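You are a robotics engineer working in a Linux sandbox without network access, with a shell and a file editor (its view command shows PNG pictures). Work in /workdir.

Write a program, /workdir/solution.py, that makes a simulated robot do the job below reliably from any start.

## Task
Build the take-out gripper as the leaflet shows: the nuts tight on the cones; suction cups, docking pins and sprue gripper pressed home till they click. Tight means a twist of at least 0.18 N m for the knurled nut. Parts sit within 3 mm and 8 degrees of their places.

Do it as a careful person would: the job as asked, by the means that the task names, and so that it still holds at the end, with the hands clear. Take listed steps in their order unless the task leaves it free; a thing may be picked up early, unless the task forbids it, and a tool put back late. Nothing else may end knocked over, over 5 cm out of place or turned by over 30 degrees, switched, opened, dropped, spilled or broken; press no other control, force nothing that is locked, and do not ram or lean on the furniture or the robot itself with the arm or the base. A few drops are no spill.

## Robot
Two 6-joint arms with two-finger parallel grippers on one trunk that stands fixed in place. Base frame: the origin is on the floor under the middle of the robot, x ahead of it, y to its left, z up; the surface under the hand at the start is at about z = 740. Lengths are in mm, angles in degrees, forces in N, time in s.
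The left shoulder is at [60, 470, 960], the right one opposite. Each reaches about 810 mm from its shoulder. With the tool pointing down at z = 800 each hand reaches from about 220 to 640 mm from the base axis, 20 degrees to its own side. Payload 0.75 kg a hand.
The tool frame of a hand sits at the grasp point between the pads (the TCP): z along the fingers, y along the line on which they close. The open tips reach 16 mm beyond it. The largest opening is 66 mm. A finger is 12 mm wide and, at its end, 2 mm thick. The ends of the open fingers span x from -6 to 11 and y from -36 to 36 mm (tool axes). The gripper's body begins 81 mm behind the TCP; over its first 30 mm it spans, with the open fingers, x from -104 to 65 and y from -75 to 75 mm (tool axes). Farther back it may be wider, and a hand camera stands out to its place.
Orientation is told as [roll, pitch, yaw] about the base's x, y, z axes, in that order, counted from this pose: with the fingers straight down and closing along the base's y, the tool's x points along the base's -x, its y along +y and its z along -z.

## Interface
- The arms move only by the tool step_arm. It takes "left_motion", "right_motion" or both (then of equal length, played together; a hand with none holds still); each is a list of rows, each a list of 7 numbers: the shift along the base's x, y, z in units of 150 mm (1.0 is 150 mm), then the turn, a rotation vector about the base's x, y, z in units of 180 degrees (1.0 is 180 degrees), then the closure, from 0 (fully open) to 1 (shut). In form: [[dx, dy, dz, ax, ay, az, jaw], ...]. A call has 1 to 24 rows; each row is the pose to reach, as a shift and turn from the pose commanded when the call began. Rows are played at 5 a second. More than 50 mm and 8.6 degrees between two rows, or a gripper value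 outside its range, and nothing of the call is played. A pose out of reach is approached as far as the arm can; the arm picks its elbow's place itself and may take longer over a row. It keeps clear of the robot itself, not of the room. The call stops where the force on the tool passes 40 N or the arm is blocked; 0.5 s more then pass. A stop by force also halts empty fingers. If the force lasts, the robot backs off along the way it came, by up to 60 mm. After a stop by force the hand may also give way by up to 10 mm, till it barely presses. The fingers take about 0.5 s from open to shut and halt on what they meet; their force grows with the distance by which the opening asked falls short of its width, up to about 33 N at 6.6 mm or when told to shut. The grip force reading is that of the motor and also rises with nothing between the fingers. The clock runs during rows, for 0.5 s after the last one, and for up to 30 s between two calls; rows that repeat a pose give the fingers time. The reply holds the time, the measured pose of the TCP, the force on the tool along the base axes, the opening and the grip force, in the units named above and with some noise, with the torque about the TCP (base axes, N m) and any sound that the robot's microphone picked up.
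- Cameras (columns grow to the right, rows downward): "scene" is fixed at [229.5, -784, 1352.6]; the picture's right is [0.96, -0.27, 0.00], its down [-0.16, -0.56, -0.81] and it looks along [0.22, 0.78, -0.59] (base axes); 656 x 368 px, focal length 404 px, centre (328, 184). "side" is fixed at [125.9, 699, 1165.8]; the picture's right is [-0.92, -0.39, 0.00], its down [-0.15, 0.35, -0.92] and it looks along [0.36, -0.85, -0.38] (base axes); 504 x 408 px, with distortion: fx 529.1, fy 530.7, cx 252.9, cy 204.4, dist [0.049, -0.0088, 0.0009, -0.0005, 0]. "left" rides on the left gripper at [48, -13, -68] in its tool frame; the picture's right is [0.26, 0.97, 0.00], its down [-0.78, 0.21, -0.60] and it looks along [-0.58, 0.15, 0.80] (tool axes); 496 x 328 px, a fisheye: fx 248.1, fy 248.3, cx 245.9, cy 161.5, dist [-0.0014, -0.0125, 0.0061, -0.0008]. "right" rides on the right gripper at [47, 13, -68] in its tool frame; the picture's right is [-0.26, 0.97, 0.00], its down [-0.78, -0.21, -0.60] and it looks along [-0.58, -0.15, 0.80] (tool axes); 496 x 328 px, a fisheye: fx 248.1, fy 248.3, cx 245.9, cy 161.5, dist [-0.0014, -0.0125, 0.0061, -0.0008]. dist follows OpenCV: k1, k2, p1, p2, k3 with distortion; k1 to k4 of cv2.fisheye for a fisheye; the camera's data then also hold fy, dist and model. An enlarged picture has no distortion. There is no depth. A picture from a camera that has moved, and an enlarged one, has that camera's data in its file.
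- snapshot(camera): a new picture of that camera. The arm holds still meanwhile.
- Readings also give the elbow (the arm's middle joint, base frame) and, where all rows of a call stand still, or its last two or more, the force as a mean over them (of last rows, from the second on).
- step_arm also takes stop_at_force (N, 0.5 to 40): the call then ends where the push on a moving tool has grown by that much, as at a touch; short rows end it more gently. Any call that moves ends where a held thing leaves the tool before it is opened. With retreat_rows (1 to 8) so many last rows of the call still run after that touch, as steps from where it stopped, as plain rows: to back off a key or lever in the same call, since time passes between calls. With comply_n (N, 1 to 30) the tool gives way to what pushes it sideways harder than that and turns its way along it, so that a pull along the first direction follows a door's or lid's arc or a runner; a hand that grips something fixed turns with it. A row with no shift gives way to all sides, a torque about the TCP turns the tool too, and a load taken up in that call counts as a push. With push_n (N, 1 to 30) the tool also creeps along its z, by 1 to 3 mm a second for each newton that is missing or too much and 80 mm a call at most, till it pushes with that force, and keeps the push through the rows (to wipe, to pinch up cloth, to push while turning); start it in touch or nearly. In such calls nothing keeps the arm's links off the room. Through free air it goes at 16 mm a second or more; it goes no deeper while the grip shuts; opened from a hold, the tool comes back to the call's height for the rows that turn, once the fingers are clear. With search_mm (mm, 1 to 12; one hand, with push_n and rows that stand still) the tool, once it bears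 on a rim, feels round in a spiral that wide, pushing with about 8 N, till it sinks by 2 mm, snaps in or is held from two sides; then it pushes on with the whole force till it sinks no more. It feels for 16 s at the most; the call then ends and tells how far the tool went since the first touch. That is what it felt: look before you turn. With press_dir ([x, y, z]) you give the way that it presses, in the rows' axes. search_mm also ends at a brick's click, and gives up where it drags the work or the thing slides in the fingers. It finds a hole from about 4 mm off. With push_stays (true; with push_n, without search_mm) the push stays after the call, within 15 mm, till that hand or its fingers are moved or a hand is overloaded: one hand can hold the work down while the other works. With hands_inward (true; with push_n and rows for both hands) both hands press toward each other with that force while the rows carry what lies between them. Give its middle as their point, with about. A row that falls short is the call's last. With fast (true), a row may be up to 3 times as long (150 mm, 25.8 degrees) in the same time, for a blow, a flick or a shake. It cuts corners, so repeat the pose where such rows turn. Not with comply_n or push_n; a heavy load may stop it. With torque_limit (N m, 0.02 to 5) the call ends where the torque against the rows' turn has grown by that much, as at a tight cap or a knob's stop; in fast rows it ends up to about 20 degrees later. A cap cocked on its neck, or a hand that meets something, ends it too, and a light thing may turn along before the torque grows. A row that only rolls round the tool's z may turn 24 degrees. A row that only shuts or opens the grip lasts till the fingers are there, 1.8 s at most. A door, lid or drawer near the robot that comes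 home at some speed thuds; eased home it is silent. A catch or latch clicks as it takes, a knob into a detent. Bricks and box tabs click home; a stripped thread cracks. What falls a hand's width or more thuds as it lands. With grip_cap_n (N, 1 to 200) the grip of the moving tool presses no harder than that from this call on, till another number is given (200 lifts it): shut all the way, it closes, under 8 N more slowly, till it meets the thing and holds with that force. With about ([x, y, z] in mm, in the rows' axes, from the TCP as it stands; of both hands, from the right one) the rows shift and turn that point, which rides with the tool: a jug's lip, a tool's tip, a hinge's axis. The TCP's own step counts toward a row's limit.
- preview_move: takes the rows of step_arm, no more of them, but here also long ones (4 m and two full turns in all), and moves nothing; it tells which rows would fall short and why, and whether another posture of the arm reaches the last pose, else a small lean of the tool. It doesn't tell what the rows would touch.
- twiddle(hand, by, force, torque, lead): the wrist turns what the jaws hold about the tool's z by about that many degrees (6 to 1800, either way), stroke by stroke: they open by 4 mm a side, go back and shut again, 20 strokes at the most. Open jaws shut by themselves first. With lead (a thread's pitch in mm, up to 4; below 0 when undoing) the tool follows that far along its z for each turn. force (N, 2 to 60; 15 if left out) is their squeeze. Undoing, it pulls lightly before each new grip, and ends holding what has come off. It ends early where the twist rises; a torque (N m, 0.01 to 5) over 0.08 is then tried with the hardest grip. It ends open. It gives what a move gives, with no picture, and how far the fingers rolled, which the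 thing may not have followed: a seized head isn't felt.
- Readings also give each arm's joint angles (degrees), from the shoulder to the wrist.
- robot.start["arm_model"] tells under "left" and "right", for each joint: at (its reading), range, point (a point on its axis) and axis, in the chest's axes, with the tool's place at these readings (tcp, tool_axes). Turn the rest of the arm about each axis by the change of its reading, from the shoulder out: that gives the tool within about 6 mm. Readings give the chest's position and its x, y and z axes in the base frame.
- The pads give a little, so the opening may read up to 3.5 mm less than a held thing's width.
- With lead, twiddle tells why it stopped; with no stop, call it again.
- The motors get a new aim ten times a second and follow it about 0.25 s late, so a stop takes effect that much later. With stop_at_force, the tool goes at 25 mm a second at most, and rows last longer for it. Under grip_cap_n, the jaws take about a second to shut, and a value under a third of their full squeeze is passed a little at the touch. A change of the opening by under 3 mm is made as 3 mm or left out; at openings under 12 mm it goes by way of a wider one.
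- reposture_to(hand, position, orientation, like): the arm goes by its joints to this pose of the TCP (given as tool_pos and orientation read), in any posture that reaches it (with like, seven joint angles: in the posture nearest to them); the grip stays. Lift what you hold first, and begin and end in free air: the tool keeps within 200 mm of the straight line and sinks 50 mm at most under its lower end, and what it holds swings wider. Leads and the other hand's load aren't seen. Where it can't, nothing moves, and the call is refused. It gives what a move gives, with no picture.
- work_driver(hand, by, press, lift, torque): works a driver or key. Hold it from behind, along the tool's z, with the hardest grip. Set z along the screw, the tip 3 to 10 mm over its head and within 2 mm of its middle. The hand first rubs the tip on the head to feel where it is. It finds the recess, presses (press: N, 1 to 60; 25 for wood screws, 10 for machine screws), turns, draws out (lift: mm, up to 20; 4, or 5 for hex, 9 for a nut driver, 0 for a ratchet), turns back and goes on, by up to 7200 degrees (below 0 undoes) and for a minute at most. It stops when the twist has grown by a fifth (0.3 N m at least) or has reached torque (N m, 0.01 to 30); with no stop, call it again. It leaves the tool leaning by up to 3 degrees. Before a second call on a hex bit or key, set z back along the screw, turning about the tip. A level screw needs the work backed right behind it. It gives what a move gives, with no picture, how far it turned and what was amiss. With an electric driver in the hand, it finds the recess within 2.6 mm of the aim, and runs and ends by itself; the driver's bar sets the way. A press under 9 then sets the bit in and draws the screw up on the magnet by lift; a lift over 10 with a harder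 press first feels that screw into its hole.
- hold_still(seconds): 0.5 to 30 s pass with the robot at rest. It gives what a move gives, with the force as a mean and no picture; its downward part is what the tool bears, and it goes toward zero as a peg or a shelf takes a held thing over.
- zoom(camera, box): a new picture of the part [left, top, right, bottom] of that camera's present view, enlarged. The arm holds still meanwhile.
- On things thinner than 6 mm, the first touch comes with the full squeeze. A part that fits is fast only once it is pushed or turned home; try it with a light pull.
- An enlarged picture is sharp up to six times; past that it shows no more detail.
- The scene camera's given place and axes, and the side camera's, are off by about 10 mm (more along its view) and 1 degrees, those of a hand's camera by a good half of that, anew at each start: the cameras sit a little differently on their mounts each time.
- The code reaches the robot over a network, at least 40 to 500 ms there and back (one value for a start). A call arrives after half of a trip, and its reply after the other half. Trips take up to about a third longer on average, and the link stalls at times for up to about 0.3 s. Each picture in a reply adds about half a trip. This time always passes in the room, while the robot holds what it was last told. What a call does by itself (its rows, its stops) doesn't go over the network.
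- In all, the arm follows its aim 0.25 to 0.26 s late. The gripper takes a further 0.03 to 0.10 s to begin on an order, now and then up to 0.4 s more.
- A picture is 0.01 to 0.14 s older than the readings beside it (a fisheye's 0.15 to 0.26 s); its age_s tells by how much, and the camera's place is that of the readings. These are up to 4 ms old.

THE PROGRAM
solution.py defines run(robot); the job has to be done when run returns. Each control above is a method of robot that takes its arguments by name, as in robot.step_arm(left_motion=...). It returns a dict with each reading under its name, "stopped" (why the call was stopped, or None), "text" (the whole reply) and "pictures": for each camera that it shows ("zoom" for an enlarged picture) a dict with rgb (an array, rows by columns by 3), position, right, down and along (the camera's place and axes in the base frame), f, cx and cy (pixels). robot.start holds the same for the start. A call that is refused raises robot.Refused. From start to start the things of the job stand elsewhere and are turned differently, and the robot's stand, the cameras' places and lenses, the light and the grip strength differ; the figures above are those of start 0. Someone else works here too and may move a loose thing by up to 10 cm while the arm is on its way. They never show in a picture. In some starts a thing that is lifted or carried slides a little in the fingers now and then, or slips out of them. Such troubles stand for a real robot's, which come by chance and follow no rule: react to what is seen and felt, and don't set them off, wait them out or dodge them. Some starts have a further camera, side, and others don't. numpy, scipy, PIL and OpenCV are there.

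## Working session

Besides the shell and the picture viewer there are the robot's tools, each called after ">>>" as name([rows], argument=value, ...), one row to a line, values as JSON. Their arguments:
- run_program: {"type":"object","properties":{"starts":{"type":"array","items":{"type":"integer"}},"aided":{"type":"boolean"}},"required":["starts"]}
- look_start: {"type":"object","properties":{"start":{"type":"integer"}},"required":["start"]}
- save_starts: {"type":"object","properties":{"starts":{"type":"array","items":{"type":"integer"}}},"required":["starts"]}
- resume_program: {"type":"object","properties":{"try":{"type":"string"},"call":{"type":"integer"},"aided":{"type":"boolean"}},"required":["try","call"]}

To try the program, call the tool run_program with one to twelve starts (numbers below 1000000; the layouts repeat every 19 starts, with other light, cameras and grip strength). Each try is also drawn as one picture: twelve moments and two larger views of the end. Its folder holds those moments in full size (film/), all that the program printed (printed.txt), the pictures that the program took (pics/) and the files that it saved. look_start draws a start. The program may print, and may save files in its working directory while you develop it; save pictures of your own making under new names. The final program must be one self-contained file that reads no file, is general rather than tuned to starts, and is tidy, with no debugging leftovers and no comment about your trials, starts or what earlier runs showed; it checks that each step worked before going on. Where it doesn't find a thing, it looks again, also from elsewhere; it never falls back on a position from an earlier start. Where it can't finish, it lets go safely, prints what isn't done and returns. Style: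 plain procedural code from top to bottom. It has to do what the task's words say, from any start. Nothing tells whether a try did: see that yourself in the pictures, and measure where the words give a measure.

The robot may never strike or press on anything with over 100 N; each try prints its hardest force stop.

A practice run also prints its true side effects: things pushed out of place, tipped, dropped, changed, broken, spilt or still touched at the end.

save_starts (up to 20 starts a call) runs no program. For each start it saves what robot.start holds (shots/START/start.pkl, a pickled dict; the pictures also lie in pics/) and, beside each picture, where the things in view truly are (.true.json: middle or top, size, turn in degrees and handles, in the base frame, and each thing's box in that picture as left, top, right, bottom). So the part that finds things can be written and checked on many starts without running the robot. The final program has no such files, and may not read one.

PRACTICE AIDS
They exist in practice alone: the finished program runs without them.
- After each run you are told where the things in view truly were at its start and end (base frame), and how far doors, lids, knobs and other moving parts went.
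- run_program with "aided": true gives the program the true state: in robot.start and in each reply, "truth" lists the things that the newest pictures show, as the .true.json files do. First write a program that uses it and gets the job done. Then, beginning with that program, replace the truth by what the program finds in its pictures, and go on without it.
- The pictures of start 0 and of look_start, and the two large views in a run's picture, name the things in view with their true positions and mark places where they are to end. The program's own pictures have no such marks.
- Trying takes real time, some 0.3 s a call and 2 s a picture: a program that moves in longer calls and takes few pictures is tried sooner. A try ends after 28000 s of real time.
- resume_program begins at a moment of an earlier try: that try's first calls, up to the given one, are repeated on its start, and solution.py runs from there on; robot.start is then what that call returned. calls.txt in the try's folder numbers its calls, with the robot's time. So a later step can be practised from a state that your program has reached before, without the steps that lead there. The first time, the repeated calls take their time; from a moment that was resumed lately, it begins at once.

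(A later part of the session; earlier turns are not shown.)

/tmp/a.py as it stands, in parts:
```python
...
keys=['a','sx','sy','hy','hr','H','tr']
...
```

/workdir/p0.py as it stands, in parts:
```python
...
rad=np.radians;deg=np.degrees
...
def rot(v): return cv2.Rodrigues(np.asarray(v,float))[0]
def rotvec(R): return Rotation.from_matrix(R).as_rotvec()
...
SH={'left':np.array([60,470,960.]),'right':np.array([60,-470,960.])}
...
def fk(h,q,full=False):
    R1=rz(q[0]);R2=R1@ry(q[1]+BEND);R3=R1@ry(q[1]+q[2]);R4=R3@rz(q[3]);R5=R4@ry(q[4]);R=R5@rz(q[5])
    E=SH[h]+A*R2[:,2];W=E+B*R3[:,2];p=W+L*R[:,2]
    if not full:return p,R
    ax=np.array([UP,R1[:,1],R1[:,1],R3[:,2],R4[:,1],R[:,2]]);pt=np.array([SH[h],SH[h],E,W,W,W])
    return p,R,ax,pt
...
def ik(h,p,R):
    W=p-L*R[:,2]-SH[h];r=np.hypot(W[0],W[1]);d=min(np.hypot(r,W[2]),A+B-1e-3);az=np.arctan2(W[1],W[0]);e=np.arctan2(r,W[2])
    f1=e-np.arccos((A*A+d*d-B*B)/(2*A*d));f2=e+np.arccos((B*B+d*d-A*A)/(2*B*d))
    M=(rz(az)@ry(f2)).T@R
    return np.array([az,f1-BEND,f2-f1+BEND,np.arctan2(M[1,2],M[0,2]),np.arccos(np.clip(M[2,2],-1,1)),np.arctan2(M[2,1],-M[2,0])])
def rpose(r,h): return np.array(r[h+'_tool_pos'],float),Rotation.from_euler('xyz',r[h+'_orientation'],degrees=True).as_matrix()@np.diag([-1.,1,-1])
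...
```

```bash
cd /workdir; ls; cat p0.py
```

```text
dev0.py
exp.py
kin.py
lay.py
mont.py
p0.py
pics
runs
shots
solution.py
start0
v
import numpy as np, cv2
from scipy.spatial.transform import Rotation
from scipy.optimize import least_squares
rad=np.radians;deg=np.degrees
UP=np.array([0,0,1.])
def rot(v): return cv2.Rodrigues(np.asarray(v,float))[0]
def rotvec(R): return Rotation.from_matrix(R).as_rotvec()
def unit(v): return v/np.maximum(np.linalg.norm(v,axis=-1,keepdims=True),1e-9)
def rz(a): c,s=np.cos(a),np.sin(a); return np.array([[c,-s,0],[s,c,0],[0,0,1.]])
def ry(a): c,s=np.cos(a),np.sin(a); return np.array([[c,0,s],[0,1.,0],[-s,0,c]])
SH={'left':np.array([60,470,960.]),'right':np.array([60,-470,960.])}
A,B,L,BEND=305.94,300.,199.7,np.arctan2(60,300)
def fk(h,q,full=False):
    R1=rz(q[0]);R2=R1@ry(q[1]+BEND);R3=R1@ry(q[1]+q[2]);R4=R3@rz(q[3]);R5=R4@ry(q[4]);R=R5@rz(q[5])
    E=SH[h]+A*R2[:,2];W=E+B*R3[:,2];p=W+L*R[:,2]
    if not full:return p,R
    ax=np.array([UP,R1[:,1],R1[:,1],R3[:,2],R4[:,1],R[:,2]]);pt=np.array([SH[h],SH[h],E,W,W,W])
    return p,R,ax,pt
def jac(h,q):
    p,R,ax,pt=fk(h,q,True);return np.vstack([np.cross(ax,p-pt).T,ax.T])
def ik(h,p,R):
    W=p-L*R[:,2]-SH[h];r=np.hypot(W[0],W[1]);d=min(np.hypot(r,W[2]),A+B-1e-3);az=np.arctan2(W[1],W[0]);e=np.arctan2(r,W[2])
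    f1=e-np.arccos((A*A+d*d-B*B)/(2*A*d));f2=e+np.arccos((B*B+d*d-A*A)/(2*B*d))
    M=(rz(az)@ry(f2)).T@R
    return np.array([az,f1-BEND,f2-f1+BEND,np.arctan2(M[1,2],M[0,2]),np.arccos(np.clip(M[2,2],-1,1)),np.arctan2(M[2,1],-M[2,0])])
def rpose(r,h): return np.array(r[h+'_tool_pos'],float),Rotation.from_euler('xyz',r[h+'_orientation'],degrees=True).as_matrix()@np.diag([-1.,1,-1])
def camR(p):
    U,_,V=np.linalg.svd(np.column_stack([p['right'],p['down'],p['along']]));return U@V
def project(c,X):
    d=(X-c['p'])@c['R'];z=np.maximum(d[...,2:],1.)
    return d[...,:2]/z*c['f']+c['c'],d[...,2]
def table_colour(rgb):
    x=rgb[::4,::4].reshape(-1,3).astype(float)+1
    u,v=np.log(x[:,0]/x[:,1]),np.log(x[:,1]/x[:,2])
    m=(u>.12)&(u<.55)&(v>.12)&(v<.55)&(x[:,0]>50)
    return np.median(x[m],0) if m.sum()>150 else np.array([160,120,88.])
def make_cam(p):
    rgb=p['rgb'].astype(np.float32);t=table_colour(p['rgb']);s=cv2.GaussianBlur(rgb,(0,0),.8)+6
    u=np.log(s[...,0]/s[...,1])-np.log(t[0]/t[1]);v=np.log(s[...,1]/s[...,2])-np.log(t[1]/t[2])
    lum=s.mean(2)/t.mean()
    F={'plate':np.clip(-(u+v)/.55,0,1)*np.clip((lum-.35)/.4,0,1)*np.clip((u+v+1.15)/.25,0,1),'gold':np.clip((v+.15)/.6,0,1)*np.clip((.35-u)/.2,0,1)*np.clip((u+.4)/.15,0,1)}
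    return dict(p=np.array(p['position'],float),R=camR(p),f=p['f'],c=np.array([p['cx'],p['cy']])-.5,rgb=rgb,F={k:x.astype(np.float32) for k,x in F.items()},lum=lum,u=u,v=v)
def sample(im,uv): return cv2.remap(im,uv[...,0].astype(np.float32),uv[...,1].astype(np.float32),cv2.INTER_LINEAR,borderMode=cv2.BORDER_REPLICATE)
def find_edges(c,uv,n,kind,reach):
    t=np.arange(-reach-4,reach+4.01,.5);P=uv[:,None]+n[:,None]*t[None,:,None]
    F=np.zeros(P.shape[:2],np.float32)
    for k in set(kind):F[kind==k]=sample(c['F'][k],P[kind==k])
    g=(F[:,2:-14]+F[:,4:-12]+F[:,6:-10]-F[:,10:-6]-F[:,12:-4]-F[:,14:-2])/3;tt=t[8:-8]
    i=np.argmax(g*(1-.4*(tt/reach)**2),1);N=np.arange(len(uv));d=tt[i];s=g[N,i]
    t2=np.arange(-3,3.01,.5);C=sample(c['rgb'],uv[:,None]+n[:,None]*(d[:,None]+t2)[...,None])
    e=unit(C[:,:3].mean(1)-C[:,-3:].mean(1));w=np.maximum(-np.einsum('ntc,nc->nt',np.diff(C,axis=1),e),0)**2+1e-6
    return d+(w*(t2[1:]-.25)).sum(1)/w.sum(1),s
def circle(o,r,n,R=np.eye(3)):
    a=np.arange(n)*2*np.pi/n;out=np.outer(np.cos(a),R[:,0])+np.outer(np.sin(a),R[:,1])
    return o+r*out,np.cross(R[:,2],out),out
def frustum_outline(eye,o,R,z0,r0,z1,r1,n=24):
    ax=R[:,2];X=[];T=[];O=[];k=(r0-r1)/(z1-z0)
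    for z,r,sg in((z0,r0,-1),(z1,r1,1)):
        x,t,out=circle(o+z*ax,r,n,R);side=((eye-x)*(out+k*ax)).sum(1)>0;cap=((eye-x)@ax*sg)>0
        m=side!=cap;X.append(x[m]);T.append(t[m]);O.append(np.where(cap[m,None],out[m],sg*ax))
    e=(eye-o-z0*ax)@R;rho=np.hypot(e[0],e[1]);cs=(r0-k*e[2])/max(rho,1e-6)
    if abs(cs)<.97:
        for sg in(1,-1):
            a=np.arctan2(e[1],e[0])+sg*np.arccos(cs);out=R@[np.cos(a),np.sin(a),0]
            m=max(1,int((z1-z0)/1.5));s=(np.arange(m)+.5)/m
            a0,a1=o+z0*ax+r0*out,o+z1*ax+r1*out
            X.append(a0+np.outer(s,a1-a0));T.append(np.tile(unit(a1-a0),(m,1)));O.append(np.tile(out,(m,1)))
    return np.vstack(X),np.vstack(T),np.vstack(O)
GEO=dict(a=67.5,b=120,sx=42,sy=44,hy=100,hr=5,H=56,h0=42,tr=3.5)
def plate_edges(eye,g=GEO):
    E=[]
    K=np.array([[1,1,0],[-1,1,0],[-1,-1,0],[1,-1,0]])*[g['a'],g['b'],0]
    for i in range(4):
        a,b=K[i],K[(i+1)%4];m=int(np.linalg.norm(b-a)/4);s=(np.arange(m)+.5)/m;t=unit(b-a)
        E.append((a+np.outer(s,b-a),np.tile(t,(m,1)),np.tile(np.cross(t,UP),(m,1)),'plate'))
    for y in(-g['hy'],0,g['hy']):
        x,t,o=circle(np.array([0,y,0.]),g['hr'],16);E.append((x,t,-o,'plate'))
    for i in(1,-1):
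        for j in(1,-1):
            o=np.array([i*g['sx'],j*g['sy'],0.])
            x,t,ou=frustum_outline(eye,o,np.eye(3),g['h0'],g['tr'],g['H']-2,g['tr']);m=(x[:,2]>g['h0']+1)&(x[:,2]<g['H']-2.1);E.append((x[m],t[m],ou[m],'gold'))
            x,t,ou=frustum_outline(eye,o,np.eye(3),g['H']-2,g['tr'],g['H'],g['tr']-1.2,16);m=((eye-x)*(x-o)*[1,1,0]).sum(1)<0;E.append((x[m],t[m],ou[m],'gold'))
    return np.vstack([e[0] for e in E]),np.vstack([e[1] for e in E]),np.vstack([e[2] for e in E]),np.concatenate([[e[3]]*len(e[0]) for e in E])
def measure(c,X,T,O,kind,reach):
    uv,z=project(c,X);t=unit(project(c,X+.1*T)[0]-uv);n=t[:,::-1]*[1,-1]
    n*=np.sign(((project(c,X+.1*O)[0]-uv)*n).sum(1))[:,None]
    H,W=c['lum'].shape
    ok=(z>20)&(uv>3).all(1)&(uv<[W-4,H-4]).all(1)
    ok[ok]=c['free'][uv[ok,1].astype(int),uv[ok,0].astype(int)]
    if ok.sum()<5:return None
    d,s=find_edges(c,uv[ok],n[ok],kind[ok],reach)
    return ok,uv[ok],n[ok],d,s,z[ok]
def point_jac(c,X,uv,n,z,o):
    m=np.column_stack([n,-((uv-c['c'])*n).sum(1)/c['f']])*(c['f']/z)[:,None]@c['R'].T
    return np.column_stack([m,np.cross(X-o,m)])
def fit_plate(c,P,reaches=(20,14,9,6,4,3,2),sig=(15,rad(6))):
    c=dict(c);x=np.zeros(6);p0,R0=c['p'],c['R'];W0=np.diag([sig[0]**-2]*3+[sig[1]**-2]*3)
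    for reach in reaches:
        X,T,O,kind=plate_edges(c['p']-P);X=X+P
        m=measure(c,X,T,O,kind,reach)
        if m is None:return None
        ok,uv,n,d,s,z=m;J=-point_jac(c,X[ok],uv,n,z,c['p']);w0=np.clip((s-.08)/.2,0,1);dx=np.zeros(6);sd=max(.6,reach/4)
        for k in range(8):
            r=d-J@dx;w=w0/(1+(r/(sd*(3 if k<2 else 1)))**2)**2/sd**2
            H=J.T@(J*w[:,None]);dx=np.linalg.solve(H+W0,J.T@(w*d)-W0@x)
        x+=dx;c['p']=p0+x[:3];c['R']=rot(x[3:])@R0
    r=d-J@dx;inl=(abs(r)<1.2)&(s>.15)
    c.update(H=H,inl=inl,uv=uv,n=n,r=r,ok=ok,d=d,x=x)
    return c
def coarse_plate(c,P,span=70):
    gx,gy=np.meshgrid(np.arange(-100-span,101+span,2.5),np.arange(-150-span,151+span,2.5),indexing='ij')
    uv,z=project(c,P+np.stack([gx,gy,0*gx],-1));H,W=c['lum'].shape
    val=(z>20)&(uv>0).all(-1)&(uv<[W-1,H-1]).all(-1)
    G=((sample(c['F']['plate'],uv)*2-1)*val*sample(c['free'].astype(np.float32),uv)).astype(np.float32)
    tx,ty=np.meshgrid(np.arange(-100,101,2.5),np.arange(-150,151,2.5),indexing='ij');out=[]
    for yaw in rad([-8,-4,0,4,8]):
        for sc in(.9,1,1.1):
            a,b=(tx*np.cos(yaw)+ty*np.sin(yaw))/sc,(ty*np.cos(yaw)-tx*np.sin(yaw))/sc
            d=np.maximum(abs(a)-67.5,abs(b)-120);Tm=np.where(d<0,np.where(d>-18,1,.3),np.where(d<18,-1,0)).astype(np.float32)/sc**2
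            S=cv2.matchTemplate(G,Tm,cv2.TM_CCORR);i,j=np.unravel_index(S.argmax(),S.shape);out.append((S[i,j],i*2.5-span,j*2.5-span,yaw,sc))
    res=[]
    for s,dx,dy,yaw,sc in sorted(out,reverse=True)[:4]:
        k=dict(c);k['p']=P+rz(-yaw)@(c['p']-P-[dx,dy,0])/sc;k['R']=rz(-yaw)@c['R']
        k=fit_plate(k,P,sig=(30,rad(6)))
        if k:res.append(k)
    return max(res,key=lambda k:k['inl'].sum())
def draw(c,k=1):
    im=cv2.resize(c['rgb'][...,::-1].astype(np.uint8),None,fx=k,fy=k,interpolation=cv2.INTER_CUBIC)
    for uv,i in zip(c['uv'],c['inl']):cv2.circle(im,tuple(((uv+.5)*k-.5).round().astype(int)),1,(0,255,0) if i else(0,0,255),-1)
    return im
```

```bash
cd /workdir; cat exp.py; cat dev0.py | head -150; cat lay.py; cat mont.py; ls /tmp/*.pkl /tmp/*.py
```

```text
def run(robot):
  D=Dev(robot);rng=np.random.default_rng(0)
  try:
    for X,w in (([339,-5,751],35),([338,92,747],30),([284,-378,753],40),([388,-202,780],55),([320,-170,786],55),([413,-16,818],45)):
        D.look('side',X,w,'part')
    D.go('left',[330,480,1000],grasp(0,0,0))
    c=np.array(robot.start['pictures']['side']['position']);P=np.array([330,-150,930.])
    v=(c-P-[0,0,60]);v/=np.linalg.norm(v);z=np.array([0,0,-1])+v*v[2];z/=np.linalg.norm(z)
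    for jaw,R in ((0,np.column_stack([np.cross(v,z),v,z])),(0,np.column_stack([-v,np.cross(z,-v),z])),(1,np.column_stack([-v,np.cross(z,-v),z]))):
        D.jaw['right']=jaw
        D.go('right',P,R,hold=2);D.look('side',P-70*z,130,'grip');D.look('side',P-25*z,60,'grip')
    D.jaw['right']=0
    for h in ('right','left'):
        sg=1 if h=='right' else -1
        for p,da,tilt,flip in [([430,-100,930],0,0,0),([450,-60,960],0,20,0),([455,-60,900],0,35,0),([455,-60,900],35,35,0),([455,-60,900],-35,35,0),([350,-60,950],-60,0,0),([380,-60,930],60,10,0),([455,-60,950],10,20,1),([455,-60,910],30,30,1),([500,-20,910],20,35,1),([420,-160,900],20,0,1),([330,-160,1000],-30,10,0),([500,-200,950],60,20,0)]:
            p=np.array(p,float)
            if h=='left': p[1]=-p[1]-40; p[0]-=20; tilt+=8
            R=grasp(azim(h,p)+sg*da,tilt,flip)
            try: q=D.q(h,p,R)
            except Exception as e: print(h,p,e);continue
            if abs(q[5])>np.radians(172): print('roll',h,p,np.degrees(q));continue
            D.goq(h,q,hold=2,tag='big');D.pic(h,[70,0,420,250])
            if tilt in (35,43,0,8) and da==0:
                for k in range(25):
                    D.goq(h,q+np.radians(rng.uniform(-1,1,6)*[1.2,1.5,2.5,1.5,1.5,1.5]),tag='fric')
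                    if k<4:D.pic(h,[70,0,420,250])
        D.go(h,[330,-480*sg,1000],grasp(0,0,0))
  finally:
    pickle.dump(LOG,open('log.pkl','wb'))
import time,pickle,cv2
LOG=[]
SH={'left':np.array([60,470,960.]),'right':np.array([60,-470,960.])}
def slim(r): return {k:v for k,v in r.items() if k not in('text','pictures')}
def grasp(az,tilt,flip):
    a,t=np.radians(az),np.radians(tilt)
    z=np.array([np.sin(t)*np.cos(a),np.sin(t)*np.sin(a),-np.cos(t)])
    y=np.array([-np.sin(a),np.cos(a),0])*(-1 if flip else 1)
    return np.column_stack([np.cross(y,z),y,z])
def azim(h,p): return np.degrees(np.arctan2(p[1]-SH[h][1],p[0]-SH[h][0]))
class Dev:
    def __init__(s,robot):
        s.robot=robot;s.r=robot.start;s.cmd={h:pose(s.r,h) for h in SH};s.A={h:Arm(s.r,h) for h in SH}
        s.qc={h:s.A[h].ik(*s.cmd[h],joints(s.r,h)) for h in SH};s.jaw={h:0 for h in SH}
        LOG.append(dict(tag='start',r=robot.start))
    def q(s,h,p,R,flip=None):
        W=np.array(p)-200*R[:,2]; d=np.linalg.norm(W-SH[h])
        assert d<598,('reach',p,d)
        q0=s.qc[h].copy(); q0[0]=np.radians(azim(h,W))*(1 if h=='right' else -1);q0[1:5]=np.radians([30,75,0,60])
        best=None
        for w in (-2,-1,0,1,2):
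            q0[5]=w
            try:q=s.A[h].ik(np.array(p,float),R,q0)
            except Exception: continue
            q=(q+np.pi)%(2*np.pi)-np.pi
            pp,RR=s.A[h].fk(q)
            if np.linalg.norm(pp-p)<.1 and abs(q[3])<2.5 and q[2]>0.2 and abs(q[0])<2 : return q
        raise Exception(('ik',p))
    def goq(s,h,q,hold=0,tag='',**kw):
        A=s.A[h];q0=s.qc[h]
        for n in range(1,200):
            P=[A.fk(q0+(q-q0)*k/n) for k in range(n+1)]
            if all(np.linalg.norm(a[0]-b[0])<42 and np.degrees(np.linalg.norm(logr(a[1]@b[1].T)))<8.3 for a,b in zip(P,P[1:])):break
        P=P[1:]+[P[-1]]*hold
        while P:
            c,P=P[:24],P[24:];p0,Rc=s.cmd[h]
            rows=[[float(x) for x in [*((p-p0)/150),*(logr(R@Rc.T)/np.pi),s.jaw[h]]] for p,R in c]
            s.r=s.robot.step_arm(**{h+'_motion':rows},**kw);s.cmd[h]=c[-1]
            if s.r['stopped'] or 'short' in s.r['text']: print(s.r['stopped'],[l for l in s.r['text'].split('\n') if 'short' in l])
        s.qc[h]=q.copy()
        LOG.append(dict(tag=tag,h=h,cmd=s.cmd[h],qc=q.copy(),r=slim(s.r)))
    def go(s,h,p,R,**kw): s.goq(h,s.q(h,p,R),**kw)
    def pic(s,cam,box,tag='pic'):
        r=s.robot.zoom(camera=cam,box=[float(b) for b in box])
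        LOG.append(dict(tag=tag,h=cam,box=box,pic=r['pictures']['zoom'],r=slim(s.r)))
    def look(s,cam,X,half,tag='look'):
        p=s.robot.start['pictures'][cam];d=np.array(X)-p['position'];z=d@p['along']
        u,v=p['cx']+p['f']*d@p['right']/z,p['cy']+p['f']*d@p['down']/z;w=half*p['f']/z
        H,W=p['rgb'].shape[:2]
        s.pic(cam,[max(0,u-w),max(0,v-w),min(W,u+w),min(H,v+w)],tag)
import json,glob,numpy as np
def layout(s):
    T={}
    for f in glob.glob(f'/workdir/shots/{s%19}/pics/*.true.json'):
        for t in json.load(open(f))['things']:
            T[(t['name'],tuple(t['centre']))]=t
    pin=max([k[1] for k in T if k[0]=='docking pin'],key=lambda c:c[1])
    pl=np.array(pin[:2])+[135,80]
    N={'docking pin':'pin','knurled nut':'nut','sprue gripper':'sprue','stand-off cone':'cone','suction cup':'cup'}
    return pl,[(N[k[0]],np.array(k[1][:2])) for k in sorted(T) if k[0] in N]
import sys,cv2,numpy as np
def mont(fs,out,cols=3,size=None,label=True):
    ims=[cv2.imread(f) if isinstance(f,str) else f for f in fs]
    if size: ims=[cv2.resize(i,(size,int(size*i.shape[0]/i.shape[1])),interpolation=cv2.INTER_AREA) for i in ims]
    H=max(i.shape[0] for i in ims);W=max(i.shape[1] for i in ims)
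    o=[]
    for f,i in zip(fs,ims):
        i=cv2.copyMakeBorder(i,0,H-i.shape[0]+2,0,W-i.shape[1]+2,0)
        if label and isinstance(f,str): cv2.putText(i,f.split('/')[-1][:-4],(3,14),0,0.45,(0,255,255),1)
        o.append(i)
    while len(o)%cols:o.append(o[0]*0)
    cv2.imwrite(out,np.vstack([np.hstack(o[k:k+cols]) for k in range(0,len(o),cols)]))
if __name__=='__main__':
    mont(sys.argv[3:],'v/a.png',int(sys.argv[1]),int(sys.argv[2]) or None)
/tmp/005_start0.pkl
/tmp/005_start19.pkl
/tmp/a.py
```

View /workdir/start0/pics/000_scene.png

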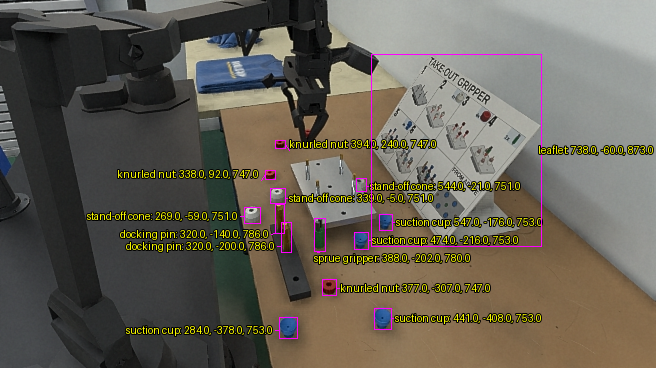

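```bash
cd /workdir; cat /tmp/a.py; python3 -c "
import pickle,numpy as np
D=pickle.load(open('/tmp/005_start0.pkl','rb'));print(len(D));h,e,c0,c=D[0];print(h,e.keys(),e['r'],c0,c.keys())
"
```

```text
import pickle,sys,time
sys.path.insert(0,'/workdir')
import p0
from p0 import *
np.set_printoptions(precision=2,suppress=True,linewidth=220)
P=np.array([455,-60,790.])
C=[]
for run in ('005_start0','005_start19'):
    for h,e,c0,k in pickle.load(open(f'/tmp/{run}.pkl','rb')):
        if k['inl'].sum()<150:continue
        c=make_cam(e['pic']);c['free']=cv2.erode((cv2.morphologyEx((c['lum']<.45).astype(np.uint8),cv2.MORPH_OPEN,np.ones((15,15)))==0).astype(np.uint8),np.ones((7,7)))>0
        c['p'],c['R']=k['p'],k['R'];C.append(c)
keys=['a','sx','sy','hy','hr','H','tr']
for it in range(8):
    HH=np.zeros((len(keys),)*2);bb=np.zeros(len(keys));tot=0
    for i,c in enumerate(C):
        c=C[i]=fit_plate(c,P,(4,3,2));eye=c['p']-P
        X,T,O,kind=plate_edges(eye);ok,uv,n,d,s,z=measure(c,X+P,T,O,kind,3)
        Jp=point_jac(c,X[ok]+P,uv,n,z,c['p']);G=[]
        Xo=X[ok];gold=kind[ok]=='gold';hole=(~gold)&(abs(Xo[:,0])<8)&(abs(Xo[:,1])<110);edge=~gold&~hole
        sx=np.sign(Xo[:,0]);sy=np.sign(Xo[:,1]);Z=0*sx
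        cen=np.column_stack([sx*GEO['sx'],sy*GEO['sy'],Xo[:,2]])
        D=dict(a=np.column_stack([sx*(abs(O[ok][:,0])>.5)*edge,Z,Z]),sx=np.column_stack([sx*gold,Z,Z]),sy=np.column_stack([Z,sy*gold,Z]),hy=np.column_stack([Z,sy*hole*(abs(Xo[:,1])>50),Z]),hr=-O[ok]*hole[:,None],H=np.column_stack([Z,Z,gold*1.]),tr=unit(Xo-cen)*gold[:,None])
        G=np.column_stack([(Jp[:,:3]*D[k]).sum(1) for k in keys])
        w=np.clip((s-.08)/.2,0,1)/(1+(d/1.)**2)**2;J=np.column_stack([Jp,G]);H=J.T@(J*w[:,None]);b=J.T@(w*d)
        K=np.linalg.solve(H[:6,:6],H[:6,6:]);HH+=H[6:,6:]-H[6:,:6]@K;bb+=b[6:]-K.T@b[:6];tot+=c['inl'].sum()
    dx=np.linalg.solve(HH,bb)
    for k,v in zip(keys,dx):GEO[k]+=v
    print({k:round(float(v),2) for k,v in GEO.items()},tot)
42
right dict_keys(['tag', 'h', 'box', 'pic', 'r']) {'stopped': None, 'time_s': 20.4, 'left_tool_pos': [328.3, 479.1, 1002.5], 'left_orientation': [-0.8, 0.5, 0.2], 'left_contact_force': [2.6, -0.5, 0.0], 'left_mean force': [2.05, -0.27, 0.46], 'left_ft_torque': [0.03, 0.04, 0.04], 'left_finger_gap': 66.1, 'left_grip_force': 0.0, 'left_joint angles': [-2.5, -15.5, 0.0, 117.6, 0.8, 78.5, -2.6], 'left_elbow': [37.0, 469.0, 1265.0], 'right_tool_pos': [426.6, -101.7, 929.0], 'right_orientation': [1.0, 0.6, 45.7], 'right_contact_force': [-5.7, -4.8, -0.6], 'right_mean force': [-4.72, -4.55, -1.01], 'right_ft_torque': [0.07, 0.0, 0.08], 'right_finger_gap': 66.1, 'right_grip_force': 0.1, 'right_joint angles': [44.8, 36.0, 0.0, 61.4, 1.0, 83.2, -1.1], 'right_elbow': [219.1, -311.9, 1168.0], "right joints allow a turn about the tool's z of": [170.0, -170.0], 'chest position': [0.0, -0.0, 960.1], 'chest axes': [[1.0, 0.0, 0.0], [0.0, 1.0, 0.0], [0.0, 0.0, 1.0]]} {'p': array([ 385.4, -126.2,  997.4]), 'R': array([[-0.51348813,  0.70020129,  0.49603235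],
       [ 0.8579815 ,  0.40947516,  0.31015775],
       [ 0.01405993,  0.58484891, -0.81102039]])} dict_keys(['p', 'R', 'H', 'inl'])
```

```bash
cd /workdir; cat > /tmp/km.py <<'E'
import pickle,sys
sys.path.insert(0,'/workdir')
from p0 import *
np.set_printoptions(precision=2,suppress=True,linewidth=220)
def gravity(h,q):
    p,R,ax,pt=fk(h,q,True)
    M=[(0.8,(pt[1]+pt[2])/2,1),(0.9,(pt[2]+pt[3])/2,2),(1.0,pt[3]+90*R[:,2],5)]
    t=np.zeros(6)
    for m,c,k in M:
        for j in range(k+1): t[j]+=ax[j]@np.cross((c-pt[j])/1000,[0,0,-9.81*m])
    return t
for run in ('005_start0','005_start19'):
  D=pickle.load(open(f'/tmp/{run}.pkl','rb'))
  for hh in ('right','left'):
    S=[]
    for h,e,c0,k in D:
        if h!=hh or k['inl'].sum()<120:continue
        p,R=rpose(e['r'],h);S.append((p,R,c0,k))
    mp=np.mean([R.T@(c0['p']-p) for p,R,c0,k in S],0);mR=Rotation.from_matrix([R.T@c0['R'] for p,R,c0,k in S]).mean().as_matrix()
    print(run,hh,len(S),mp,mR.round(4).tolist())
    Q=[]
    for p,R,c0,k in S:
        R=c0['R']@mR.T;p=c0['p']-R@mp;q=ik(hh,p,R);Q.append((q,gravity(hh,q),k))
    def model(x,q,g):
        p,R=fk(hh,q+x[:6]+x[6:12]*g)
        p=p+R@(mp+x[12:15]);R=R@rot(x[15:18])@mR
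        Rb=rot(x[21:24]);return Rb@(p-SH[hh])+SH[hh]+x[18:21],Rb@R
    for name,sg in (('off+mount',[3,0,5,1,0,0]),('off+flex+mount',[3,1,5,1,0,0]),('+base',[3,1,5,1,5,.5])):
        sd=np.r_[[rad(sg[0])]*6,[rad(sg[1])]*6,[sg[2]]*3,[rad(sg[3])]*3,[sg[4]]*3,[rad(sg[5])]*3]+1e-9
        def res(y,raw=False):
            x=y*sd;o=[]
            for q,g,k in Q:
                p,R=model(x,q,g);d=np.r_[p-k['p'],rotvec(R@k['R'].T)]
                if raw:
                    t=R[:,2]*150;o.append(np.r_[d[:3]+np.cross(d[3:],t),deg(d[3:])])
                else:
                    C=np.linalg.inv(k['H'])*4+np.diag([.3**2]*3+[rad(.1)**2]*3);o.append(np.linalg.solve(np.linalg.cholesky(C),d))
            return np.array(o) if raw else np.r_[np.concatenate(o),y]
        s=least_squares(res,np.zeros(24),loss='soft_l1');x=s.x*sd;r=res(s.x,True)
        print(' ',name,'cost',round(s.cost),'rms',np.sqrt((r**2).mean(0)));print('     off',deg(x[:6]),'flex',deg(x[6:12]),'mount',x[12:15],deg(x[15:18]),'base',x[18:21],deg(x[21:]))
    print(np.column_stack([r,[deg(q) for q,g,k in Q]]))
E
python3 /tmp/km.py
```

```text
005_start0 right 20 [ 47.41  13.27 -67.72] [[-0.2549, -0.7759, -0.5771], [0.967, -0.2048, -0.1519], [-0.0003, -0.5967, 0.8024]]
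  off+mount cost 26 rms [0.41 0.44 0.64 0.09 0.16 0.08]
     off [-0.92 -0.85  1.09  2.64 -0.93  1.92] flex [-0.  0. -0.  0.  0.  0.] mount [9.44 0.3  1.69] [0.44 0.09 0.21] base [0. 0. 0.] [0. 0. 0.]
  off+flex+mount cost 21 rms [0.4  0.38 0.37 0.11 0.17 0.06]
     off [-0.92 -1.46  1.18  2.67 -0.87  1.91] flex [ 0.    0.07 -0.03  0.31  0.   -0.  ] mount [9.58 0.34 1.78] [0.47 0.05 0.21] base [0. 0. 0.] [0. 0. 0.]
  +base cost 14 rms [0.31 0.24 0.29 0.1  0.14 0.05]
     off [-0.8  -0.23  0.51  2.64 -0.8   2.01] flex [ 0.    0.01 -0.07  0.05  0.08 -0.  ] mount [9.39 0.45 1.7 ] [0.48 0.09 0.21] base [-1.64 -3.03  1.31] [ 0.04 -0.04 -0.02]
[[  0.23   0.1    0.16  -0.12   0.06  -0.02  44.79  35.96  61.5    0.97  83.16  -1.01]
 [  0.4    0.15   0.2   -0.12   0.17   0.02  44.79  35.97  58.74  -0.63  84.19   0.6 ]
 [  0.13   0.     0.25  -0.14   0.17  -0.02  44.8   36.53  61.03   1.88  83.95  -1.6 ]
 [  0.44   0.37   0.45  -0.13   0.21  -0.02  45.15  36.22  61.71   0.01  84.1   -0.58]
 [ -0.23   0.04   0.18   0.02   0.02   0.05  44.46  36.17  58.79  -0.26  84.01  -0.32]
 [  0.15   0.08  -0.04  -0.03   0.15   0.04  45.78  31.3   68.14   1.31  62.29  -0.61]
 [ -0.01   0.1   -0.12  -0.01   0.    -0.02  45.78  27.82  90.89   2.23  27.6   -2.1 ]
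 [ -0.15   0.13  -0.21   0.11  -0.09   0.04  44.79  27.56  89.5    2.44  27.14  -1.63]
 [  0.08  -0.13  -0.01  -0.03   0.06  -0.03  46.6   26.67  92.29   1.03  27.78  -2.1 ]
 [ -0.28   0.05  -0.21  -0.07   0.07  -0.02  46.01  27.63  92.41   1.43  27.01  -1.3 ]
 [  0.23   0.37   0.15  -0.01   0.09  -0.01  46.39  27.68  90.78   3.65  27.31  -2.82]
 [  0.17   0.03  -0.23   0.03  -0.09  -0.05  38.01  31.42  83.05  34.99  45.56 -63.68]
 [  0.28  -0.19  -0.25   0.06   0.01   0.1   53.66  31.34  83.99 -34.02  43.06  62.64]
 [ -0.4   -0.14   0.03   0.1   -0.15   0.1   54.73  31.46  66.95  -0.43  82.95  60.48]
 [  0.28  -0.49   0.31   0.12   0.12   0.01  48.51  32.78  67.57  10.05  77.15 -65.24]
 [ -0.01   0.06  -0.07   0.04  -0.09  -0.    45.5   32.57  66.23   3.08  64.31 168.09]
 [ -0.21  -0.43  -0.07   0.05  -0.02  -0.03  41.06  32.06  78.89  20.88  48.41 134.33]
 [ -0.35  -0.41   0.4    0.04  -0.3   -0.09  41.53  39.27  66.46  17.76  45.49 146.98]
 [ -0.72  -0.36  -0.5    0.18  -0.27   0.02  51.18   5.85  95.42  -5.4   70.78  34.51]
 [  0.43   0.16  -0.77   0.19   0.11  -0.01  24.21  28.56  72.87  20.05  73.71 -71.88]]
005_start0 left 20 [ 47.68 -12.64 -67.4 ] [[0.2569, -0.7754, -0.5769], [0.9664, 0.206, 0.1535], [-0.0001, -0.597, 0.8023]]
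  off+mount cost 120 rms [0.46 3.58 0.61 0.71 0.21 0.61]
     off [ 1.33  0.51 -0.7  -2.42  2.12 -0.65] flex [-0. -0.  0. -0.  0. -0.] mount [8.44 0.73 0.87] [-0.15 -0.4  -0.14] base [0. 0. 0.] [0. 0. 0.]
  off+flex+mount cost 115 rms [0.36 3.49 0.64 0.73 0.19 0.56]
     off [ 1.31  0.98 -0.96 -2.36  2.06 -0.66] flex [-0.   -0.04  0.06 -0.73 -0.07  0.  ] mount [8.45 0.75 0.33] [-0.12 -0.38 -0.14] base [0. 0. 0.] [0. 0. 0.]
  +base cost 89 rms [0.14 3.35 0.81 0.65 0.17 0.5 ]
     off [ 0.58  0.49 -0.4  -2.53  1.73 -1.18] flex [-0.   -0.02  0.07 -0.33  0.02 -0.  ] mount [ 8.48 -0.05  1.45] [-0.28 -0.38 -0.16] base [6.84 4.01 0.24] [-0.04 -0.2   0.02]
[[  -0.03   -0.12    0.23    0.11   -0.04    0.04  -49.17   33.18   67.06   -1.07   72.82    0.72]
 [  -0.18    0.11    0.36    0.07    0.01    0.04  -49.89   33.32   65.01   -1.51   72.76   -0.  ]
 [  -0.1    -0.23    0.09    0.06   -0.07    0.    -49.43   34.03   68.65   -0.85   71.83    0.84]
 [   0.01   -0.22    0.49    0.09   -0.07    0.02  -49.54   34.03   67.62    0.1    73.2     1.13]
 [  -0.19   -0.3    -0.12    0.04   -0.21   -0.    -48.65   34.03   67.59   -0.84   73.33    1.69]
 [  -0.09   -0.01    0.15    0.11    0.1     0.    -49.84   29.47   73.28   -1.37   50.95    1.23]
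 [   0.07   -0.15    0.07    0.01    0.     -0.04  -49.94   28.51   93.4    -4.69   16.89    4.76]
 [  -0.32   -0.3    -0.25   -0.07   -0.09   -0.03  -49.97   28.49   94.66   -4.68   16.71    4.96]
 [  -0.16    0.1     0.16    0.05    0.05   -0.02  -50.69   28.19   92.76   -4.87   17.66    5.25]
 [  -0.01   -0.1    -0.29   -0.03   -0.05   -0.05  -48.98   28.2    94.78   -5.31   15.91    6.3 ]
 [   0.04   -0.5     0.37   -0.02   -0.01   -0.08  -49.63   28.2    93.05   -2.26   16.87    4.54]
 [   0.19   -0.17   -0.22   -0.05    0.02    0.05  -40.6    32.76   84.28  -47.81   41.99   75.41]
 [   0.06   14.87   -2.06    2.84    0.48    2.19  -59.29   33.     85.1    48.02   39.    -75.67]
 [   0.19    0.34   -0.2    -0.25   -0.18   -0.1   -61.53   32.97   64.72    7.28   79.7   -63.35]
 [   0.11   -0.06    0.35   -0.03    0.12    0.05  -50.14   34.77   65.51  -17.97   74.74   70.28]
 [   0.11   -0.17    0.36    0.14    0.02    0.05  -49.02   31.49   71.67   -5.49   52.44 -166.14]
 [   0.08    0.37   -0.2    -0.14    0.07    0.08  -43.6    31.4    81.39  -31.45   41.13 -124.54]
 [  -0.11   -0.04   -0.19   -0.08    0.02    0.01  -44.32   39.26   70.43  -27.74   35.58 -137.57]
 [   0.21    1.68   -2.76   -0.43   -0.44   -0.3   -58.76    5.38   97.33   10.72   63.26  -38.04]
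 [   0.15    0.47   -0.28    0.04   -0.04    0.07  -26.45   28.05   76.15  -28.66   70.31   78.51]]
005_start19 right 20 [ 47.22  12.1  -67.79] [[-0.2565, -0.7753, -0.5772], [0.9666, -0.2061, -0.1526], [-0.0006, -0.597, 0.8022]]
  off+mount cost 27 rms [0.43 0.4  0.56 0.09 0.1  0.06]
     off [-0.74 -0.72  1.02  2.64 -0.91  1.68] flex [ 0.  0. -0. -0. -0. -0.] mount [-2.4  -7.08  3.44] [-0.1  -0.61  0.3 ] base [0. 0. 0.] [0. 0. 0.]
  off+flex+mount cost 23 rms [0.45 0.37 0.46 0.09 0.1  0.04]
     off [-0.76 -1.42  0.56  2.66 -0.89  1.67] flex [0.   0.07 0.11 0.14 0.19 0.  ] mount [-2.19 -7.02  3.95] [-0.08 -0.61  0.3 ] base [0. 0. 0.] [0. 0. 0.]
  +base cost 21 rms [0.39 0.3  0.45 0.1  0.08 0.04]
     off [-0.75 -0.94  0.22  2.61 -0.8   1.68] flex [ 0.    0.04  0.07 -0.14  0.19 -0.  ] mount [-2.31 -7.01  3.63] [-0.08 -0.6   0.29] base [-1.42 -1.18  0.28] [-0.11  0.17 -0.02]
[[  0.16   0.1    0.22  -0.04   0.06  -0.    44.37  35.71  62.33   1.04  82.73  -1.01]
 [  0.12   0.26   0.33   0.02  -0.03  -0.    44.56  35.71  59.96  -0.38  83.71   0.43]
 [ -0.11   0.13  -0.43  -0.1    0.09   0.02  44.57  36.13  61.87   2.21  83.63  -1.78]
 [  0.09   0.01   0.07  -0.07  -0.01   0.02  45.1   35.69  62.78   0.08  83.74  -0.98]
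 [  0.67   0.52   0.7    0.05  -0.01  -0.01  44.46  35.75  59.94  -0.25  83.34  -0.36]
 [ -0.25  -0.02  -0.38  -0.13   0.07  -0.05  45.86  30.97  68.87   0.89  61.91  -0.59]
 [  0.1   -0.16  -0.46  -0.02   0.04   0.02  45.79  27.78  91.23   2.27  27.57  -2.5 ]
 [  0.25   0.49   1.18   0.14  -0.09   0.07  44.56  27.47  89.52   3.31  27.09  -2.54]
 [ -0.06  -0.04  -0.24  -0.07   0.02   0.02  46.55  26.7   92.81   1.28  27.3   -2.55]
 [  0.03   0.26  -0.36  -0.02   0.06  -0.03  45.73  27.64  92.85   2.39  26.63  -2.34]
 [  0.22   0.22   0.25  -0.     0.02  -0.01  46.01  27.61  91.1    4.59  27.09  -3.94]
 [ -0.11  -0.1   -0.36   0.03  -0.05  -0.02  37.88  31.03  83.64  34.93  45.76 -63.68]
 [ -0.02  -0.06  -0.59  -0.04   0.01   0.09  53.66  31.23  84.18 -33.78  43.37  62.51]
 [ -0.17  -0.33   0.34   0.24  -0.13   0.11  54.54  31.2   68.24  -0.25  82.14  60.32]
 [  0.33  -0.75   0.56   0.17   0.17   0.02  48.37  32.26  68.53  10.04  76.43 -65.92]
 [  0.27  -0.24   0.07   0.1    0.1    0.    45.25  32.25  67.42   3.14  63.33 167.72]
 [ -0.19  -0.11   0.05   0.02  -0.05  -0.03  40.81  31.84  79.41  21.02  47.98 134.21]
 [ -0.33  -0.1    0.08   0.06  -0.09  -0.05  41.35  39.12  66.82  17.85  45.18 146.67]
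 [ -1.4   -0.39   0.46   0.01  -0.21  -0.04  51.05   5.76  95.82  -5.14  70.66  33.93]
 [ -0.06  -0.3   -0.21   0.16   0.01  -0.02  24.23  27.75  73.96  19.89  73.34 -71.93]]
005_start19 left 16 [ 47.69 -12.61 -67.53] [[0.2555, -0.7761, -0.5766], [0.9668, 0.2049, 0.1527], [-0.0004, -0.5964, 0.8027]]
  off+mount cost 302 rms [1.56 3.45 4.76 1.38 0.66 0.68]
     off [ 1.41  0.39 -0.64 -1.09  0.72 -2.34] flex [ 0. -0. -0. -0.  0.  0.] mount [ 8.82 -6.09 -3.79] [ 1.79  1.3  -0.11] base [0. 0. 0.] [0. 0. 0.]
  off+flex+mount cost 245 rms [2.11 2.78 1.9  1.16 0.27 0.51]
     off [ 1.18 -3.61  4.27 -1.9  -0.06 -2.17] flex [ 0.    0.5  -1.32 -5.52  0.51  0.  ] mount [12.84 -2.43 -5.86] [ 0.93  2.17 -0.15] base [0. 0. 0.] [0. 0. 0.]
  +base cost 226 rms [2.21 1.88 2.11 1.31 0.45 0.54]
     off [ 0.42  1.61 -0.12 -2.37 -0.36 -2.65] flex [ 0.    0.33 -1.06 -5.48  1.15  0.  ] mount [12.34 -5.29 -2.82] [ 0.48  1.35 -0.13] base [-1.38 17.4  21.5 ] [0.45 0.04 0.01]
[[  0.05  -0.3   -0.25  -0.19  -0.3    0.13 -49.17  32.84  67.46  -1.2   72.68   0.86]
 [ -0.52  -0.88  -0.22  -0.26  -0.22   0.13 -49.86  33.36  64.8   -1.72  73.12  -0.01]
 [ -0.45   0.21  -0.65  -0.11  -0.25   0.05 -49.45  34.1   68.45  -0.8   72.09   0.81]
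 [ -0.07   0.13  -0.46  -0.09  -0.3    0.08 -49.46  34.1   67.36  -0.37  73.54   1.25]
 [ -0.52   0.33  -0.94  -0.16  -0.42   0.04 -48.61  34.09  66.91  -1.    74.58   1.75]
 [  0.79  -2.17   2.06  -0.19   0.    -0.02 -49.91  29.46  72.87  -1.84  51.5    1.53]
 [ -0.16  -0.91   0.13   0.12   0.19  -0.1  -49.98  28.38  93.17  -4.47  17.26   4.71]
 [ -1.02  -0.74  -0.23   0.03   0.05  -0.1  -50.08  28.3   94.42  -4.57  17.12   4.88]
 [ -0.16  -1.12   0.7    0.11   0.22  -0.04 -50.42  27.69  92.88  -6.11  18.37   6.45]
 [  0.09  -0.72   0.03  -0.03  -0.07  -0.1  -49.05  27.7   94.97  -6.02  15.96   7.15]
 [  0.34  -1.15   0.7    0.07   0.12  -0.14 -49.49  27.68  93.01  -3.69  17.25   6.03]
 [  7.75   3.71  -3.03   0.05   0.23   2.03 -40.39  32.78  84.05 -47.65  42.42  75.23]
 [ -3.76   4.47  -4.26   2.69   0.33  -0.07 -59.31  32.95  85.51  48.01  38.8  -75.78]
 [ -0.03   1.94   1.89   2.43  -0.65   0.2  -63.79  34.6   69.64  42.18  70.81 -86.84]
 [  0.82   2.25   3.98   2.69   0.99   0.39 -57.62   7.8  104.23  19.19  19.37  -4.69]
 [  0.63   1.89   4.22   2.62   1.06   0.45 -57.66   7.77 104.25  19.86  19.28  -5.48]]
```

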